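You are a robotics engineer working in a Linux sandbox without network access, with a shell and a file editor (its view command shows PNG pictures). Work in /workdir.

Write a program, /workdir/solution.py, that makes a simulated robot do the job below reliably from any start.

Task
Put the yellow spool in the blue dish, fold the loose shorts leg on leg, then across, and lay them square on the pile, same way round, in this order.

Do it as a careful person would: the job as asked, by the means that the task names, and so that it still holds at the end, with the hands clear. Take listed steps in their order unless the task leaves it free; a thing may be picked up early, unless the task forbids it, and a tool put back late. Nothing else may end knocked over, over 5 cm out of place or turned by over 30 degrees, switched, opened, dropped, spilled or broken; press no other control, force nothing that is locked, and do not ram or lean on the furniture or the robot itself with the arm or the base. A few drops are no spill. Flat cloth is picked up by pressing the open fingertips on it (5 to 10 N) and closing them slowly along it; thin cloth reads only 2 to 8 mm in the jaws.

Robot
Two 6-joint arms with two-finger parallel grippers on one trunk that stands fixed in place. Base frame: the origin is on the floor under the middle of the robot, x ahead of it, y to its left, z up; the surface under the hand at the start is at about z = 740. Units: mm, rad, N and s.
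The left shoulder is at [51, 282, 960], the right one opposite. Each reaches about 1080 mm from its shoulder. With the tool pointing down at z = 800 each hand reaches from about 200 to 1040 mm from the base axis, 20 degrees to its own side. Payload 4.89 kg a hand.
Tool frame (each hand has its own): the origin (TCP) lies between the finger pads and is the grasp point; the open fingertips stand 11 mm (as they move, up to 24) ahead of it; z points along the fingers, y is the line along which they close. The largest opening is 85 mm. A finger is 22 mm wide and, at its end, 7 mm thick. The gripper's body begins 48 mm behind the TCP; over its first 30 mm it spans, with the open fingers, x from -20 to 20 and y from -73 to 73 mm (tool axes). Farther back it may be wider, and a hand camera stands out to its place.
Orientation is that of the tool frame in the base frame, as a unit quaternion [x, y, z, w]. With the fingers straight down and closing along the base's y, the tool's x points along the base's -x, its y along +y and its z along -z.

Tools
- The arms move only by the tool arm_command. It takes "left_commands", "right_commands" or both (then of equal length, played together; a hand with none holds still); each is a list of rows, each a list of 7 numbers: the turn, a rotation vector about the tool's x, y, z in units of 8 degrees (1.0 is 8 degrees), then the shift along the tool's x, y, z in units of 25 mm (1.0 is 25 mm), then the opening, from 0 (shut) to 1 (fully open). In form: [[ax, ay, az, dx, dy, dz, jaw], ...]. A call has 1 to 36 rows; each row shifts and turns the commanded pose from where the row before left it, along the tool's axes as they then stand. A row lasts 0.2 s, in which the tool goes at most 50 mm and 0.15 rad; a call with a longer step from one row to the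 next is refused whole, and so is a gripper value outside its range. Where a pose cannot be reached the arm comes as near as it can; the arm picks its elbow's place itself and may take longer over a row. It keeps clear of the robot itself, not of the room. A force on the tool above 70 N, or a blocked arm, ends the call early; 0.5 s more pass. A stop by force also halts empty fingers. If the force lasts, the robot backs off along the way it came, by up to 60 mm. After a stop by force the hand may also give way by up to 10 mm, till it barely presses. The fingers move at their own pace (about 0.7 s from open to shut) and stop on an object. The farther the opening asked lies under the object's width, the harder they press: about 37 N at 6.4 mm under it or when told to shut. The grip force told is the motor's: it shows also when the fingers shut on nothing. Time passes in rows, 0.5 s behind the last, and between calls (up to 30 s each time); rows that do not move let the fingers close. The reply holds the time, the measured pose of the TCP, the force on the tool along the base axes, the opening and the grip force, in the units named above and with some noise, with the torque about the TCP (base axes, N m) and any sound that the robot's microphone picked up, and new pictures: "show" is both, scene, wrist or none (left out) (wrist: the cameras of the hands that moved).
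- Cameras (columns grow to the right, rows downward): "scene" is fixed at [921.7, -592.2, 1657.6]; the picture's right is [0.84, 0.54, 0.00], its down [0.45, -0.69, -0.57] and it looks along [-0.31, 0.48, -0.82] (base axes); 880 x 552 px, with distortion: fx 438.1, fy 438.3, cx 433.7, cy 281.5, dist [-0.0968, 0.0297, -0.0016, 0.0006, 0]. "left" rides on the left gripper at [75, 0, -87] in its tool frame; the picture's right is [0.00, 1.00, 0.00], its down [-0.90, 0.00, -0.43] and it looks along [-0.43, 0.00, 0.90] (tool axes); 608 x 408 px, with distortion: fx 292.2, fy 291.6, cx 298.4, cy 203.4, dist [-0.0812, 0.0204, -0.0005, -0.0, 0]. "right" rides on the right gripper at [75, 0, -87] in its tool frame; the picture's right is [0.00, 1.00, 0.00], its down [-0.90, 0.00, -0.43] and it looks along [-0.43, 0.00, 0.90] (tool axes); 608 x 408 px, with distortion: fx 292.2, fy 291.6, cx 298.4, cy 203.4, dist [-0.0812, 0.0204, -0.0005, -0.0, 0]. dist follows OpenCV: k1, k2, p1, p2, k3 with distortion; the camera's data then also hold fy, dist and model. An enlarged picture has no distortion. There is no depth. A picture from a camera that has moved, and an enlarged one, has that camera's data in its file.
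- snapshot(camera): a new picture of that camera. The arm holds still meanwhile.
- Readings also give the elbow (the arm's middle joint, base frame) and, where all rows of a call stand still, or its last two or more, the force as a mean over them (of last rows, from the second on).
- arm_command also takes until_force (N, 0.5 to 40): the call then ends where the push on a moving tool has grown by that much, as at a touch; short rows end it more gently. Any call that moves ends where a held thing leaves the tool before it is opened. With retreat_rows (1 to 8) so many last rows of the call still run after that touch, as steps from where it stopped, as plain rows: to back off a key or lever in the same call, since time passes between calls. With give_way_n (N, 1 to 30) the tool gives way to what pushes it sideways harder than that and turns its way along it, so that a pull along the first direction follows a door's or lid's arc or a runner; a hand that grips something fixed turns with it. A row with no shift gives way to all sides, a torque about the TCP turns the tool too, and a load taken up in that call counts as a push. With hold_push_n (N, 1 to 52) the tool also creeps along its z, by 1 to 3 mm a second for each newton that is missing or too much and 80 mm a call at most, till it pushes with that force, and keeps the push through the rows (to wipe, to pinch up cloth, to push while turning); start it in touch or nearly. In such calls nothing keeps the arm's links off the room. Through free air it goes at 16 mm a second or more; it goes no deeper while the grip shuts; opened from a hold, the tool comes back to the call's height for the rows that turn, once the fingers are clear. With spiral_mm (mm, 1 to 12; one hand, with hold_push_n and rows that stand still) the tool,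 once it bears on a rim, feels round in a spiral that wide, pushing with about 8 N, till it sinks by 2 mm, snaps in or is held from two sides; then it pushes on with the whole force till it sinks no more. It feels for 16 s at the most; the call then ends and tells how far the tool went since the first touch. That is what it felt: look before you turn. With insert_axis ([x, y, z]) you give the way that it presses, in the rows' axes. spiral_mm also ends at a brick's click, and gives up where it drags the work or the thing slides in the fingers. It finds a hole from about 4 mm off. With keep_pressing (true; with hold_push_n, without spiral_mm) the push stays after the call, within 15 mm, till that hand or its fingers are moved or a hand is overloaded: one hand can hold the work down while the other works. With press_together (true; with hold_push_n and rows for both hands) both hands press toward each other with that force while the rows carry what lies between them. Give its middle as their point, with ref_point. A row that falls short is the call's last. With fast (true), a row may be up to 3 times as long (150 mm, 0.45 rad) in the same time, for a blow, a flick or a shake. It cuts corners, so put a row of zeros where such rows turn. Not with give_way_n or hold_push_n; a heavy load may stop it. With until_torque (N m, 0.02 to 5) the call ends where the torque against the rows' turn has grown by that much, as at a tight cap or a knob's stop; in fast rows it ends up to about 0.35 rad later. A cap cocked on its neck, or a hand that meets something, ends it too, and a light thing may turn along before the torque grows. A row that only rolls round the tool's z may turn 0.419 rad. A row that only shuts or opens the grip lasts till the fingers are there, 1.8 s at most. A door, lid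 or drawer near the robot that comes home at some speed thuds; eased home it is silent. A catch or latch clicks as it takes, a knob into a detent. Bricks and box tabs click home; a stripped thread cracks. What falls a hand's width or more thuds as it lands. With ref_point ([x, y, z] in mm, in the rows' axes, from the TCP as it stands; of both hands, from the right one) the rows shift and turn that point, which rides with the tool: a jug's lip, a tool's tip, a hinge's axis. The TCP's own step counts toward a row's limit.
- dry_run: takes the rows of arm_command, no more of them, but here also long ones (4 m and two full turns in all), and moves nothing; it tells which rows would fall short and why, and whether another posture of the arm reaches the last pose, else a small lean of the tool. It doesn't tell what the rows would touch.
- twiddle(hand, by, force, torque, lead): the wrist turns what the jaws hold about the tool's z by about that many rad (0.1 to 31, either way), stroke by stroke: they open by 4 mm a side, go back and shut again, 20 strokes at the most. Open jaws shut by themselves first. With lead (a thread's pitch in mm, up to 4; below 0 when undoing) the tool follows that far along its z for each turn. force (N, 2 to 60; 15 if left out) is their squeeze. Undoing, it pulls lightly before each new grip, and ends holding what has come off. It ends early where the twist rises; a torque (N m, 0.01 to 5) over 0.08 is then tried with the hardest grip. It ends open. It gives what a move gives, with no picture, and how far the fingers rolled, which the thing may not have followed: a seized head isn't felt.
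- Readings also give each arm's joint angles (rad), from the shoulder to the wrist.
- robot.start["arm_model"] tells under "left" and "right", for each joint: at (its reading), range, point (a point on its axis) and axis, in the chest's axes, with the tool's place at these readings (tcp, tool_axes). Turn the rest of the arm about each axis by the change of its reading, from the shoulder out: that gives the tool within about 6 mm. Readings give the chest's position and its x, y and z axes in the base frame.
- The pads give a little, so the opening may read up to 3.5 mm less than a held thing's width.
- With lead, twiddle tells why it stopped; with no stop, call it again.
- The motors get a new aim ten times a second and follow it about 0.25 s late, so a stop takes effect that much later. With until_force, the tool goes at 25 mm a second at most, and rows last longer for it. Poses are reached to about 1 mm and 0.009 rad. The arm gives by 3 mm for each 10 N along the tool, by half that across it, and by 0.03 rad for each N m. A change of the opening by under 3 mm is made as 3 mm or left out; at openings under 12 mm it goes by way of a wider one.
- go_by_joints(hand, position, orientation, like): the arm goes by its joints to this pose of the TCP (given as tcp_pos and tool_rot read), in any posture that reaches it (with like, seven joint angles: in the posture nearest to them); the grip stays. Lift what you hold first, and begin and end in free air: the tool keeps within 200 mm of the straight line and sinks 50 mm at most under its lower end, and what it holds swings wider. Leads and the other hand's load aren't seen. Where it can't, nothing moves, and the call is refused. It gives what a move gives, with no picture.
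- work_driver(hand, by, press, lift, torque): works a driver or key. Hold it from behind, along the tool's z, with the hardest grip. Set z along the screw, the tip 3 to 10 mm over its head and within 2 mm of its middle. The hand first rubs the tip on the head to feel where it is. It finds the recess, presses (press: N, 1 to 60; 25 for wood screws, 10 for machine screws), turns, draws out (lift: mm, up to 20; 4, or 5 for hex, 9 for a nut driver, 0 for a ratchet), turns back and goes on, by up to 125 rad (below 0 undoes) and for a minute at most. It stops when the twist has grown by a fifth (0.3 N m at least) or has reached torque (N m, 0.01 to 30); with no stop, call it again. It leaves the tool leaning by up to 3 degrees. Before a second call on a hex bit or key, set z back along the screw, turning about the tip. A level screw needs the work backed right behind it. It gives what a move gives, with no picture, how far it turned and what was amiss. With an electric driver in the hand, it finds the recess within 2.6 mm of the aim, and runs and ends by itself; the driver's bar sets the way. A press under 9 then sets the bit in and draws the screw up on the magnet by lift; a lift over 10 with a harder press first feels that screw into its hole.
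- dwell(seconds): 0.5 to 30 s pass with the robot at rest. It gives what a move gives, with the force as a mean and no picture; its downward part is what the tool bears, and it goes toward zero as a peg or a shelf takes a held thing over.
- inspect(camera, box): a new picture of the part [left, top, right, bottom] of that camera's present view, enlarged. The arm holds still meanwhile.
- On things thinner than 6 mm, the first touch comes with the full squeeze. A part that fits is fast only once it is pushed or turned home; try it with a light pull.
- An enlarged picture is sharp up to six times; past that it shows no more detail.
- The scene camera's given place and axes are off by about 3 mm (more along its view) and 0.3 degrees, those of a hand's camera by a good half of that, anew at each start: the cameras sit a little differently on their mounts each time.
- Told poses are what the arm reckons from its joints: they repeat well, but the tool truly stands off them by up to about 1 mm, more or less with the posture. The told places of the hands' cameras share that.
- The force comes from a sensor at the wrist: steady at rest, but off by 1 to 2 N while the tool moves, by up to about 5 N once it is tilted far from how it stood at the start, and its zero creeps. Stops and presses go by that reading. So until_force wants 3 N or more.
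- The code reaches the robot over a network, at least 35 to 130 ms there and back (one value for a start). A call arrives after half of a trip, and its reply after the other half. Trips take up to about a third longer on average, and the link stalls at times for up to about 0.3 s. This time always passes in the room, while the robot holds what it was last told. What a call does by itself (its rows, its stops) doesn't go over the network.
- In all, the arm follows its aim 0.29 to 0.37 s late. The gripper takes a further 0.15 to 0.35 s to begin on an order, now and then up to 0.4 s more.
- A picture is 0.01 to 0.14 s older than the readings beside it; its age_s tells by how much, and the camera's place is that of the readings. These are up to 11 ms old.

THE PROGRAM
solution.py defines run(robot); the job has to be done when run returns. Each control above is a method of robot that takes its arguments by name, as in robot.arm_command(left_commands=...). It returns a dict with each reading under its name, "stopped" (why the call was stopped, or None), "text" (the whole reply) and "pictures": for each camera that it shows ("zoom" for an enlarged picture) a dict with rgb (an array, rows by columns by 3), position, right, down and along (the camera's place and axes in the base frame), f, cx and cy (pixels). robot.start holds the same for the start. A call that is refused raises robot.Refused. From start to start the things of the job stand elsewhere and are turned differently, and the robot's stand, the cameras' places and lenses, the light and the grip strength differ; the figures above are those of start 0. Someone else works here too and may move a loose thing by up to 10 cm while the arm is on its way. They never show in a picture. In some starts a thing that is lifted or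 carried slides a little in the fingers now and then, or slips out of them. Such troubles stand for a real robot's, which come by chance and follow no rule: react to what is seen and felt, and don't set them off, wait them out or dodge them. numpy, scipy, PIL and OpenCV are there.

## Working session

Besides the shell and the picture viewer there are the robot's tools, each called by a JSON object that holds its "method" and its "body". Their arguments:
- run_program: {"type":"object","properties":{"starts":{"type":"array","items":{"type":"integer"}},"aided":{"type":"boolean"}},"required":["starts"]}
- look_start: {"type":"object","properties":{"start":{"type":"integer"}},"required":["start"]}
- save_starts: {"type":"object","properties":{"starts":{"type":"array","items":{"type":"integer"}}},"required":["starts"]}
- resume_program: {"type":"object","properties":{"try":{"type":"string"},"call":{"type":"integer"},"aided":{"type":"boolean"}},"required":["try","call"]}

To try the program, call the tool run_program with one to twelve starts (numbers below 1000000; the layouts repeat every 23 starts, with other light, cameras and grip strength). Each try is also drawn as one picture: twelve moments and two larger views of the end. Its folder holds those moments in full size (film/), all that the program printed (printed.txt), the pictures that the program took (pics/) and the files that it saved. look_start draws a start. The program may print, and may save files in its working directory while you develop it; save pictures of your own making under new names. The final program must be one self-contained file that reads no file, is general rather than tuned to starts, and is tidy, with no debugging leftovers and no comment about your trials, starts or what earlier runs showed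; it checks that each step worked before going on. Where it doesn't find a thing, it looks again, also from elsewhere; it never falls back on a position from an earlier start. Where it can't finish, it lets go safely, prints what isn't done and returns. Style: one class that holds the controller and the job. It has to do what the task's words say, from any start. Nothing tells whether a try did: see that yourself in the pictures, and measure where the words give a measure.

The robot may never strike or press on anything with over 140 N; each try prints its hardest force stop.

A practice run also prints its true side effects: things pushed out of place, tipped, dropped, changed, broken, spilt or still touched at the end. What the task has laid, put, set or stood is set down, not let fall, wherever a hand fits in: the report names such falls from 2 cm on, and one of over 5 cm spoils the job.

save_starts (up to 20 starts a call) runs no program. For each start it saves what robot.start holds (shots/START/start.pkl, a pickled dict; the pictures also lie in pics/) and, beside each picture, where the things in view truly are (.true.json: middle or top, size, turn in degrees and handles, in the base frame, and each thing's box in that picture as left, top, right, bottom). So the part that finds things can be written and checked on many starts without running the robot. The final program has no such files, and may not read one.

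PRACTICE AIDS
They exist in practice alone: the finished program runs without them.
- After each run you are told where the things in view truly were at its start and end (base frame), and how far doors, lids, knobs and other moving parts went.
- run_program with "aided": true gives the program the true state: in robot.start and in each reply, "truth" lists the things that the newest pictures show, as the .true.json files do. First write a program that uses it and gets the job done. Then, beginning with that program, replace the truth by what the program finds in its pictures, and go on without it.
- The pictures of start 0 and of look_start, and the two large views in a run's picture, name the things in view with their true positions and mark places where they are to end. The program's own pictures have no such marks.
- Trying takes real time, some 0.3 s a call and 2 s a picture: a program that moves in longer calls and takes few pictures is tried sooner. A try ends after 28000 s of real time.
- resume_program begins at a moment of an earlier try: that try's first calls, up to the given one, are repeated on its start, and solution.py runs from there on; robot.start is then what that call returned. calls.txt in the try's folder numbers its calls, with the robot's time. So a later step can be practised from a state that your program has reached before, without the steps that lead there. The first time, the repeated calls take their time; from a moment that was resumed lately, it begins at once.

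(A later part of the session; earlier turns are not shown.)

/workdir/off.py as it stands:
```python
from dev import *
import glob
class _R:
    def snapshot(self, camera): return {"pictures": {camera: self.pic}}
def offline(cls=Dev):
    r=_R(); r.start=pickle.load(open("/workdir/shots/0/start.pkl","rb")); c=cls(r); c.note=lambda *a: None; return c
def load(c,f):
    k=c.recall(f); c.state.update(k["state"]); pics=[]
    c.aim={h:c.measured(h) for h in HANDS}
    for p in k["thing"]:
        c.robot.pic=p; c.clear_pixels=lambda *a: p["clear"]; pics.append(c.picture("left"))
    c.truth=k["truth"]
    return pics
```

View /workdir/v/s.jpg

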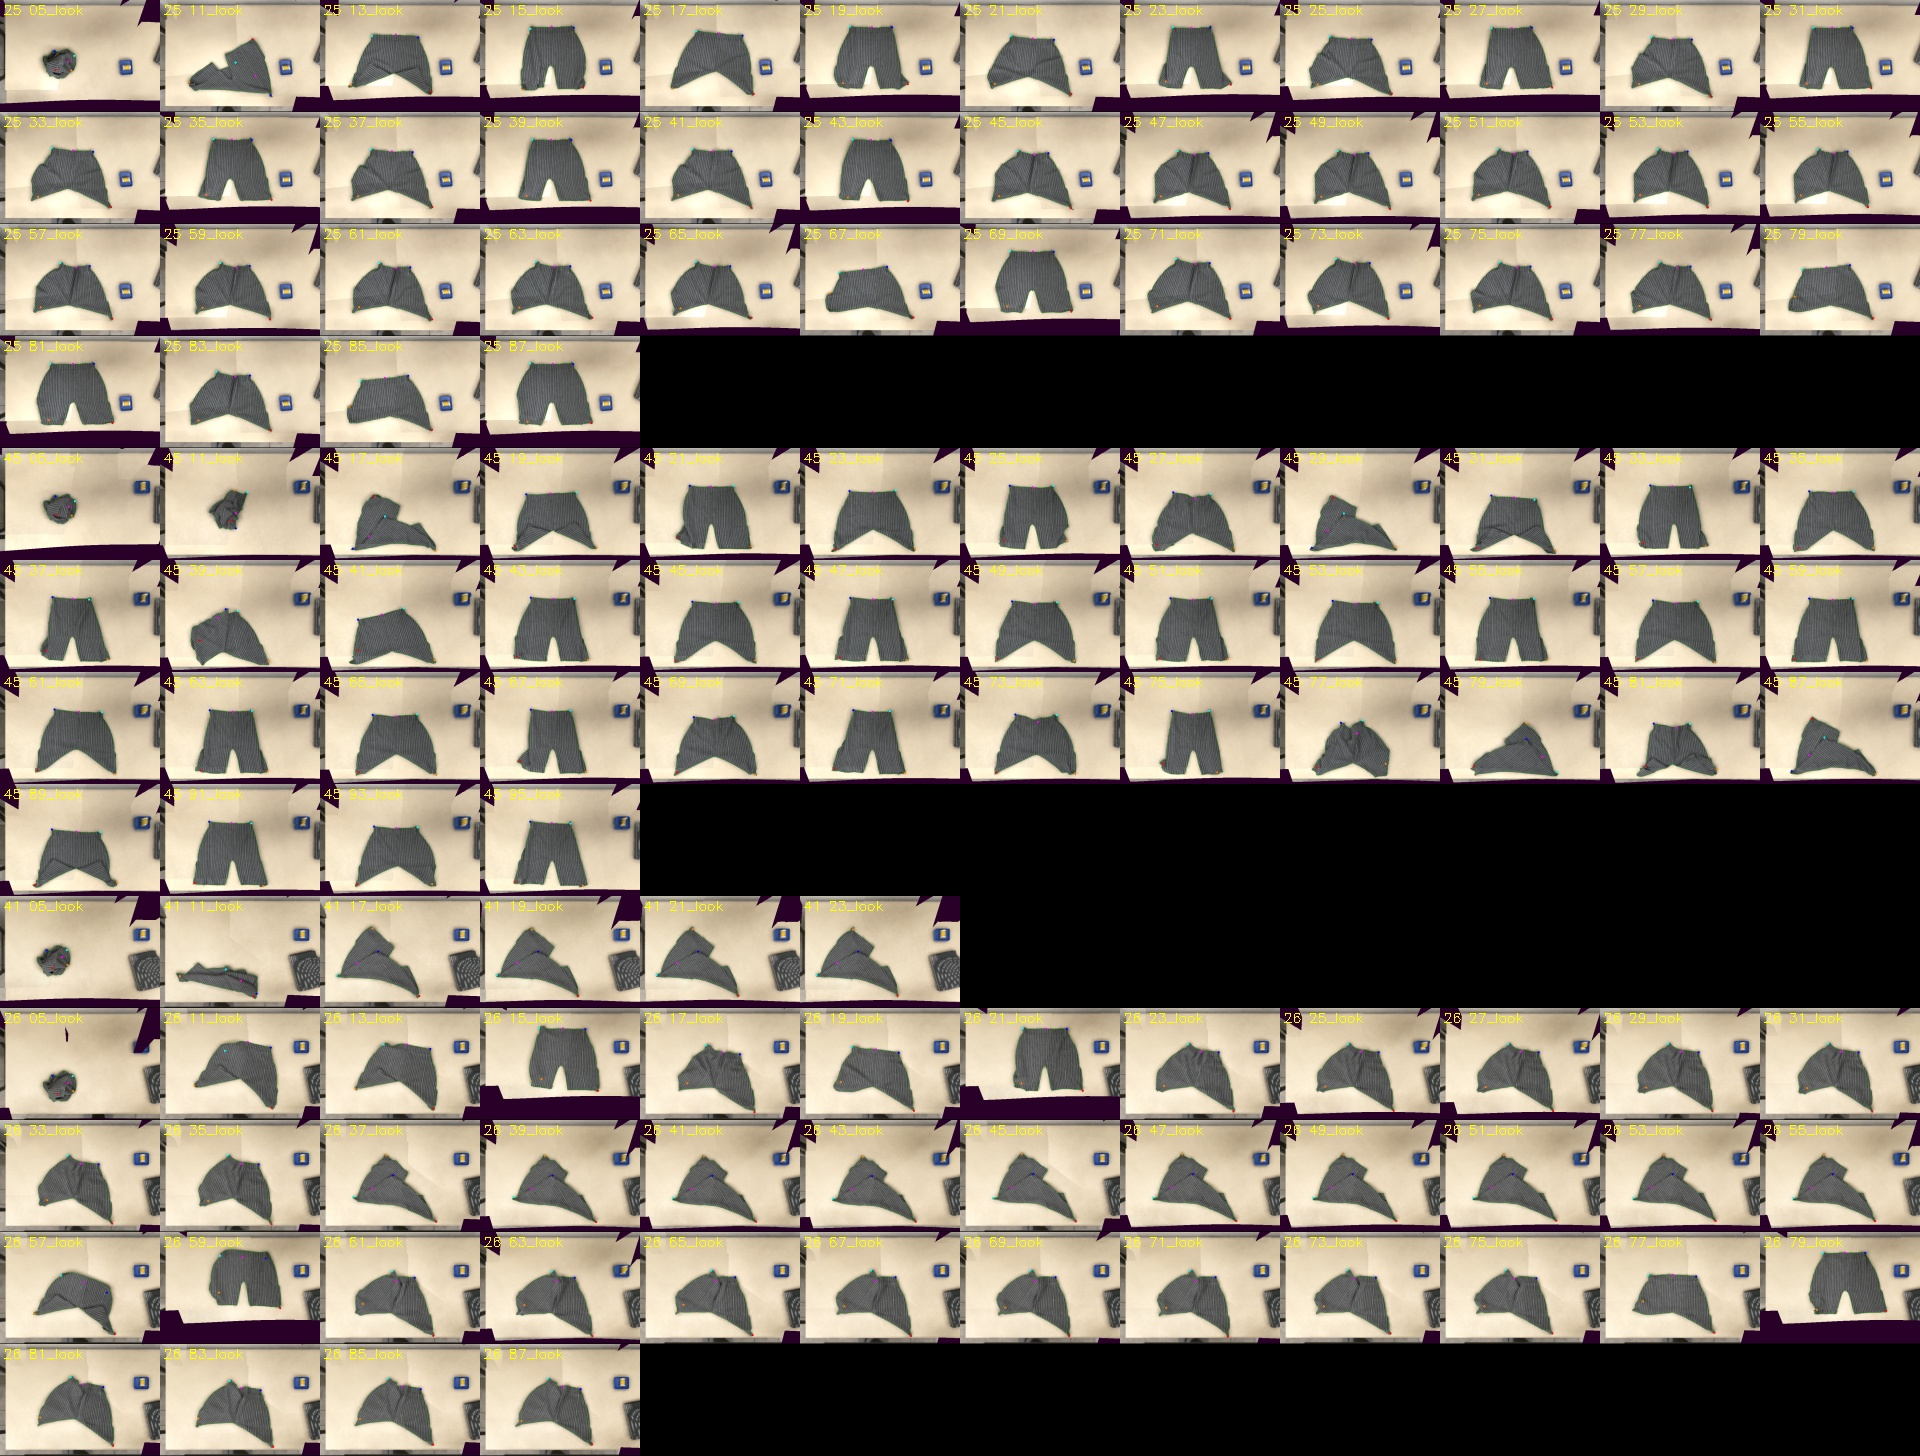

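```bash
cd /workdir && for n in 25 45 26 30 43 32 33 34 37 40; do echo "== $n" $(grep -E "fit (23|13|9) " runs/024_start$n/log.txt | awk '{for(i=1;i<=NF;i++){if($i=="misfit")m=$(i+1); if($i=="area")a=$(i+1); if($i=="fit")k=$(i+1)}; if(m<70) printf "%s:%d/%d ", k,m,a/1000}'); done; grep -B4 -A3 "passed its limit at" runs/024_start26/log.txt | cut -c1-220 | head -60;  grep -h "cmd.*passed its limit" runs/024_*/log.txt | cut -c16-175
```

```text
== 25 23:54/191 23:45/190 23:56/168 23:56/185 23:59/184 23:60/182 23:58/183 23:48/185 23:42/205 23:36/205 23:36/203
== 45 23:56/201 23:57/190 23:64/191 23:37/201 23:53/187 23:51/193 23:51/194 23:45/200 23:59/181 23:60/179 23:41/197 23:47/185
== 26 23:51/196 23:52/196 23:43/203
== 30 23:21/208 13:56/103 23:45/193 23:63/166
== 43 23:26/206 23:49/210 23:47/189 23:47/188 23:65/167
== 32 23:19/210 13:69/99 23:16/215 13:14/111 9:20/73 9:6/71
== 33 23:39/210 13:31/107 9:28/69 23:36/209 13:13/106 9:20/70 9:6/71
== 34 23:35/208 13:14/108 9:17/67 9:8/69
== 37 23:25/211 13:16/110 9:13/70 9:6/70
== 40 23:32/222 13:18/112 9:13/73 9:7/71
[ 1831  283.3] fit 23 [701.1 189.3] -176.49942049925644 misfit 165.48295482967498 area 159656.0
[ 1831  283.3] edges [('seam', np.float64(0.97), [[226.0, -125.0], [665.0, -2.0]]), ('seam', np.float64(0.56), [[727.0, 214.0], [383.0, 462.0]])]
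[ 1836  288.3]  cmd 14  L[396, 443, 837] g46.1 F[0.1, -0.3, 0.5] R[242, -111, 834] g46.1 F[-0.2, -0.2, 0.8] miss 3  
[ 1840  289.5]  cmd 3  L[396, 444, 766] g46.1 F[0.6, -0.4, 1.2] R[242, -112, 764] g46.1 F[-0.3, 0.6, 0.3] miss 3  
[ 1855  291.8]  cmd 8 {'hold_push_n': 7.0} L[394, 435, 767] g4.1 F[0.4, -0.4, 1.6] R[244, -106, 765] g4.4 F[0.3, 0.4, 0.6] miss 4 stopped in row 8 (right hand): the force on the tool passed its limit at 70 N (the reading
[ 1855  291.8] ERROR stopped in row 8 (right hand): the force on the tool passed its limit at 70 N (the readings are from after the stop); the commanded pose is now the measured one
[ 1867  294.1]  cmd 5  L[394, 435, 851] g40.0 F[0.5, -0.4, 0.3] R[244, -106, 850] g40.5 F[-0.2, 0.7, 0.4] miss 1  
[ 1868  295.7]  cmd 3  L[394, 435, 899] g51.2 F[0.5, -0.4, -0.1] miss 1  
[ 1870  297.4]  cmd 3  R[244, -106, 900] g51.7 F[-0.7, 0.6, -0.4] miss 1  
--
[ 1879  304.2] fit 23 [704.6 184.4] -177.79253788312815 misfit 159.76666380504258 area 158832.0
[ 1879  304.2] edges [('seam', np.float64(0.96), [[229.0, -113.0], [665.0, -4.0]]), ('seam', np.float64(0.68), [[728.0, 214.0], [374.0, 456.0]])]
[ 1884  309.4]  cmd 12  L[388, 438, 834] g45.6 F[0.5, -0.7, 0.5] R[246, -100, 836] g46.4 F[0.0, 0.7, 0.3] miss 2  
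[ 1887  310.7]  cmd 3  L[387, 438, 765] g45.6 F[0.3, 0.1, 0.7] R[246, -100, 766] g46.4 F[-0.1, 0.2, 0.4] miss 1  
[ 1901  312.6]  cmd 8 {'hold_push_n': 7.0} L[386, 432, 766] g4.4 F[-0.2, -1.3, 4.3] R[248, -95, 765] g19.6 F[0.0, 0.7, 0.9] miss 7 stopped in row 7 (right hand): the force on the tool passed its limit at 70 N (the readin
[ 1901  312.6] ERROR stopped in row 7 (right hand): the force on the tool passed its limit at 70 N (the readings are from after the stop); the commanded pose is now the measured one
[ 1913  314.7]  cmd 4  L[385, 432, 851] g40.5 F[0.4, -0.2, -0.2] R[247, -94, 849] g40.5 F[0.0, 0.8, 0.0] miss 1  
[ 1915  316.4]  cmd 3  L[386, 432, 900] g51.7 F[0.5, -0.1, -0.2] miss 1  
[ 1916  318.1]  cmd 3  R[247, -95, 899] g51.2 F[-0.1, 0.3, -0.2] miss 1  
--
[ 1926  324.8] fit 23 [706.9 182.1] -178.59014288409944 misfit 156.04758948862425 area 158280.0
[ 1927  324.8] edges [('seam', np.float64(0.98), [[227.0, -111.0], [663.0, -5.0]]), ('seam', np.float64(0.68), [[728.0, 216.0], [374.0, 453.0]])]
[ 1931  329.9]  cmd 12  L[385, 434, 836] g46.4 F[0.4, -0.3, 0.6] R[244, -98, 835] g46.4 F[-0.4, 0.3, 0.3] miss 1  
[ 1935  331.1]  cmd 3  L[385, 435, 766] g46.4 F[0.6, -0.1, 1.4] R[244, -98, 764] g46.4 F[-0.4, 0.4, 0.2] miss 2  
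[ 1955  333.7]  cmd 8 {'hold_push_n': 7.0} L[382, 424, 766] g4.1 F[-0.1, -0.8, 2.6] R[247, -89, 764] g3.6 F[-0.2, 0.0, 1.0] miss 2 stopped in row 8 (right hand): the force on the tool passed its limit at 70 N (the readin
[ 1955  333.7] ERROR stopped in row 8 (right hand): the force on the tool passed its limit at 70 N (the readings are from after the stop); the commanded pose is now the measured one
[ 1971  336.4]  cmd 4  L[382, 423, 852] g40.0 F[0.4, -0.5, -0.3] R[246, -89, 850] g39.6 F[-0.3, 0.5, 0.4] miss 1  
[ 1973  338.0]  cmd 3  L[382, 423, 899] g51.2 F[0.5, -0.3, -0.2] miss 1  
[ 1975  339.7]  cmd 3  R[246, -88, 900] g50.8 F[-0.4, 0.3, -0.3] miss 1  
--
[ 1989  349.3] fit 23 [705.7 181.2] -178.6146169406545 misfit 157.5389837112094 area 158000.0
[ 1989  349.3] edges [('seam', np.float64(0.96), [[225.0, -109.0], [664.0, -3.0]]), ('seam', np.float64(0.67), [[729.0, 215.0], [373.0, 448.0]])]
[ 1994  354.1]  cmd 13  L[383, 428, 836] g45.6 F[0.6, -0.3, 0.3] R[242, -96, 835] g45.6 F[-0.4, 0.7, 0.3] miss 1  
[ 1998  355.4]  cmd 3  L[383, 428, 766] g45.6 F[0.6, -0.1, 1.0] R[242, -96, 765] g45.6 F[0.0, 1.0, 0.5] miss 1  
[ 2017  358.1]  cmd 8 {'hold_push_n': 7.0} L[381, 418, 766] g4.4 F[0.2, -0.7, 5.4] R[244, -86, 765] g3.6 F[-0.1, 0.8, 0.3] miss 1 stopped in row 8 (right hand): the force on the tool passed its limit at 70 N (the reading
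[ 2017  358.1] ERROR stopped in row 8 (right hand): the force on the tool passed its limit at 70 N (the readings are from after the stop); the commanded pose is now the measured one
[ 2033  360.3]  cmd 4  L[380, 417, 851] g40.5 F[0.6, -0.2, -0.2] R[244, -87, 849] g39.6 F[-0.4, 0.2, 0.2] miss 1  
[ 2034  362.0]  cmd 3  L[380, 417, 900] g51.2 F[0.6, -0.2, -0.1] miss 1  
[ 2036  363.7]  cmd 3  R[244, -87, 900] g50.8 F[-0.3, 0.6, 0.2] miss 1  
--
[ 2051  373.5] fit 23 [703.8 177.5] -179.09814839667166 misfit 158.2293644399254 area 158000.0
[ 2051  373.5] edges [('seam', np.float64(0.97), [[223.0, -106.0], [664.0, -3.0]]), ('seam', np.float64(0.74), [[730.0, 215.0], [362.0, 441.0]])]
[ 2056  378.5]  cmd 13  L[374, 423, 835] g46.1 F[0.6, -0.2, 0.8] R[240, -93, 836] g45.6 F[0.1, 0.4, 0.8] miss 1  
[ 2064  380.6]  cmd 3  L[375, 423, 766] g46.1 F[0.4, -0.3, 0.9] R[241, -92, 766] g45.6 F[0.3, 0.6, 0.5] miss 1  
[ 2077  382.5]  cmd 8 {'hold_push_n': 7.0} L[374, 419, 766] g16.0 F[1.6, -0.3, 3.6] R[242, -88, 764] g7.7 F[-0.1, 1.0, 0.3] miss 8 stopped in row 7 (right hand): the force on the tool passed its limit at 70 N (the readin
[ 2077  382.5] ERROR stopped in row 7 (right hand): the force on the tool passed its limit at 70 N (the readings are from after the stop); the commanded pose is now the measured one
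[ 2089  384.6]  cmd 4  L[373, 418, 850] g40.5 F[0.6, -0.4, -0.2] R[241, -88, 849] g40.5 F[-0.5, 0.9, 0.1] miss 2  
[ 2090  386.3]  cmd 3  L[373, 419, 899] g51.2 F[0.2, -0.4, 0.3] miss 1  
[ 2092  387.9]  cmd 3  R[241, -88, 900] g51.7 F[-0.2, 0.6, -0.2] miss 0  
--
[ 2106  396.2] fit 23 [704.8 176.6] -179.51006430069992 misfit 156.60132580967388 area 157732.0
[ 2106  396.2] edges [('seam', np.float64(0.98), [[219.0, -103.0], [664.0, -3.0]]), ('seam', np.float64(0.73), [[730.0, 216.0], [362.0, 440.0]])]
[ 2112  401.6]  cmd 13  L[373, 422, 835] g45.6 F[0.6, -0.7, 0.5] R[238, -92, 836] g45.6 F[-0.3, 0.3, 0.2] miss 2  
[ 2116  402.8]  cmd 3  L[373, 421, 765] g45.6 F[0.6, -0.2, 1.6] R[238, -91, 766] g45.6 F[0.0, 0.3, 0.6] miss 2  
[ 2131  405.2]  cmd 8 {'hold_push_n': 7.0} L[370, 413, 767] g6.0 F[0.4, -0.9, 2.5] R[240, -83, 764] g3.6 F[0.2, 0.9, 1.9] miss 3 stopped in row 8 (right hand): the force on the tool passed its limit at 70 N (the readings
[ 2131  405.2] ERROR stopped in row 8 (right hand): the force on the tool passed its limit at 70 N (the readings are from after the stop); the commanded pose is now the measured one
[ 2142  407.5]  cmd 5  L[370, 413, 852] g40.0 F[0.5, 0.0, 0.2] R[240, -83, 850] g39.6 F[-0.4, 0.3, 0.0] miss 1  
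[ 2144  409.1]  cmd 3  L[370, 413, 899] g50.8 F[0.5, -0.4, 0.1] miss 1  
[ 2145  410.8]  cmd 3  R[239, -83, 900] g50.8 F[-0.2, 0.7, -0.4] miss 1  
--
 cmd 8 {'hold_push_n': 7.0} L[391, 365, 764] g6.4 F[-32.6, -4.9, 81.4] R[337, -174, 766] g8.8 F[-1.9, -0.7, -0.5] miss 4 stopped in row 8 (right hand): the forc
 cmd 8 {'hold_push_n': 7.0} L[378, 364, 764] g14.8 F[0.1, -0.7, 1.8] R[336, -176, 764] g15.2 F[-2.5, -1.5, 8.4] miss 11 stopped in row 6 (right hand): the force
 cmd 8 {'hold_push_n': 7.0} L[397, 366, 764] g6.8 F[-0.4, -0.5, 0.6] R[340, -158, 764] g4.0 F[0.5, -0.3, -0.3] miss 4 stopped in row 8 (left hand): the force on
 cmd 8 {'hold_push_n': 7.0} L[385, 363, 765] g6.4 F[3.9, -0.4, 0.6] R[345, -153, 766] g6.8 F[-1.9, -0.1, 1.1] miss 8 stopped in row 7 (left hand): the force on 
 cmd 8 {'hold_push_n': 7.0} L[399, 351, 764] g16.4 F[-0.7, -0.9, 0.3] R[348, -176, 764] g3.2 F[0.4, -0.3, 0.5] miss 4 stopped in row 8 (right hand): the force o
 cmd 8 {'hold_push_n': 7.0} L[390, 368, 765] g8.4 F[-0.5, -0.3, 0.8] R[346, -175, 764] g6.8 F[0.8, -0.9, 0.1] miss 5 stopped in row 7 (left hand): the force on 
 cmd 8 {'hold_push_n': 7.0} L[397, 376, 768] g14.0 F[-1.4, -0.4, 8.6] R[353, -169, 764] g9.2 F[0.2, -2.1, 5.2] miss 8 stopped in row 7 (right hand): the force o
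 cmd 8 {'hold_push_n': 7.0} L[520, 384, 768] g5.6 F[-3.2, -0.7, 7.6] R[340, -179, 765] g7.2 F[-0.5, -0.6, -0.3] miss 5 stopped in row 7 (right hand): the force 
 cmd 8 {'hold_push_n': 7.0} L[394, 435, 767] g4.1 F[0.4, -0.4, 1.6] R[244, -106, 765] g4.4 F[0.3, 0.4, 0.6] miss 4 stopped in row 8 (right hand): the force on t
 cmd 8 {'hold_push_n': 7.0} L[386, 432, 766] g4.4 F[-0.2, -1.3, 4.3] R[248, -95, 765] g19.6 F[0.0, 0.7, 0.9] miss 7 stopped in row 7 (right hand): the force on 
 cmd 8 {'hold_push_n': 7.0} L[382, 424, 766] g4.1 F[-0.1, -0.8, 2.6] R[247, -89, 764] g3.6 F[-0.2, 0.0, 1.0] miss 2 stopped in row 8 (right hand): the force on 
 cmd 8 {'hold_push_n': 7.0} L[381, 418, 766] g4.4 F[0.2, -0.7, 5.4] R[244, -86, 765] g3.6 F[-0.1, 0.8, 0.3] miss 1 stopped in row 8 (right hand): the force on t
 cmd 8 {'hold_push_n': 7.0} L[374, 419, 766] g16.0 F[1.6, -0.3, 3.6] R[242, -88, 764] g7.7 F[-0.1, 1.0, 0.3] miss 8 stopped in row 7 (right hand): the force on 
 cmd 8 {'hold_push_n': 7.0} L[370, 413, 767] g6.0 F[0.4, -0.9, 2.5] R[240, -83, 764] g3.6 F[0.2, 0.9, 1.9] miss 3 stopped in row 8 (right hand): the force on th
 cmd 8 {'hold_push_n': 7.0} L[408, 468, 766] g8.3 F[1.0, -0.9, 2.5] R[241, -121, 764] g3.2 F[0.1, 0.4, 0.8] miss 8 stopped in row 8 (right hand): the force on t
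 cmd 8 {'hold_push_n': 7.0} L[403, 465, 766] g13.9 F[0.5, -0.2, 1.4] R[247, -111, 765] g13.3 F[0.6, 0.9, 1.0] miss 3 stopped in row 6 (right hand): the force on
 cmd 8 {'hold_push_n': 7.0} L[400, 462, 766] g7.7 F[0.5, -0.8, 4.2] R[249, -110, 764] g3.6 F[-0.3, 0.3, 0.7] miss 2 stopped in row 8 (right hand): the force on 
 cmd 8 {'hold_push_n': 7.0} L[724, 269, 766] g12.8 F[-0.7, -0.6, 5.5] R[251, -121, 764] g6.0 F[-0.3, 0.5, 0.4] miss 11 stopped in row 7 (right hand): the force 
 cmd 8 {'hold_push_n': 7.0} L[716, 267, 766] g16.3 F[0.3, 0.4, 2.3] R[253, -118, 764] g4.1 F[-0.1, 0.4, 1.1] miss 6 stopped in row 7 (right hand): the force on 
 cmd 8 {'hold_push_n': 7.0} L[715, 258, 766] g8.3 F[-0.2, 0.1, 2.5] R[256, -118, 764] g4.1 F[0.3, 0.6, 2.3] miss 4 stopped in row 8 (right hand): the force on t
 cmd 8 {'hold_push_n': 7.0} L[402, 460, 764] g4.4 F[1.0, -0.4, 2.1] R[258, -112, 764] g3.6 F[-2.3, -0.8, 13.7] miss 3 stopped in row 8 (right hand): the force o
 cmd 8 {'hold_push_n': 7.0} L[401, 460, 765] g7.1 F[1.2, 0.5, 1.7] R[257, -108, 764] g3.6 F[0.1, 0.2, 2.7] miss 3 stopped in row 8 (right hand): the force on th
 cmd 8 {'hold_push_n': 7.0} L[397, 437, 768] g4.8 F[-0.2, 0.4, 5.6] R[234, -100, 765] g3.2 F[-0.2, 0.4, 0.5] miss 6 stopped in row 8 (right hand): the force on 
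 cmd 8 {'hold_push_n': 7.0} L[398, 440, 768] g10.4 F[1.8, -0.8, 3.4] R[236, -85, 765] g11.2 F[-0.3, 0.9, 2.4] miss 6 stopped in row 7 (right hand): the force on
 cmd 8 {'hold_push_n': 7.0} L[390, 428, 766] g5.6 F[0.9, 0.0, 1.8] R[236, -74, 764] g4.1 F[-0.6, -0.4, 5.1] miss 2 stopped in row 8 (right hand): the force on t
 cmd 8 {'hold_push_n': 7.0} L[387, 419, 766] g14.5 F[1.4, 0.6, 5.6] R[236, -64, 765] g5.6 F[-0.8, -0.2, 2.2] miss 3 stopped in row 8 (right hand): the force on 
 cmd 8 {'hold_push_n': 7.0} L[396, 442, 764] g6.5 F[0.5, -0.2, 2.0] R[257, -90, 766] g4.8 F[-0.5, 0.5, 2.5] miss 3 stopped in row 8 (right hand): the force on t
 cmd 8 {'hold_push_n': 7.0} L[390, 436, 764] g4.8 F[1.0, 0.2, 1.8] R[256, -83, 765] g4.1 F[-0.2, 1.2, 2.8] miss 3 stopped in row 8 (right hand): the force on th
 cmd 8 {'hold_push_n': 7.0} L[736, 196, 769] g6.7 F[0.1, 0.4, 3.8] R[255, -141, 764] g3.9 F[0.4, 0.4, -0.2] miss 7 stopped in row 8 (right hand): the force on t
 cmd 8 {'hold_push_n': 7.0} L[723, 197, 768] g8.1 F[-0.3, -0.1, 5.5] R[263, -136, 765] g3.9 F[1.8, 1.7, 0.5] miss 2 stopped in row 8 (right hand): the force on 
 cmd 8 {'hold_push_n': 7.0} L[731, 194, 767] g5.6 F[0.3, 1.2, 3.2] R[263, -136, 765] g4.5 F[0.7, 0.5, -1.0] miss 5 stopped in row 8 (right hand): the force on t
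 cmd 8 {'hold_push_n': 7.0} L[726, 189, 767] g17.1 F[1.3, 0.4, -3.6] R[261, -136, 767] g4.5 F[-5.1, -4.9, -0.9] miss 3 stopped in row 8 (right hand): the force 
 cmd 5  L[725, 190, 767] g38.9 F[0.1, 0.1, 1.0] R[263, -134, 764] g5.6 F[0.9, 0.8, 7.7] miss 88 stopped in row 1 (right hand): the force on the tool passed its 
```

```bash
cd /workdir && python3 zoom.py v/s.jpg 340 480 runs/024_start25/k_{14,18,22,26}_look.pkl runs/024_start45/k_{20,24,32,42,46,50,58,62}_look.pkl runs/024_start26/k_{14,20,58,78}_look.pkl
```

```text
(no output)
```

View /workdir/v/s.jpg

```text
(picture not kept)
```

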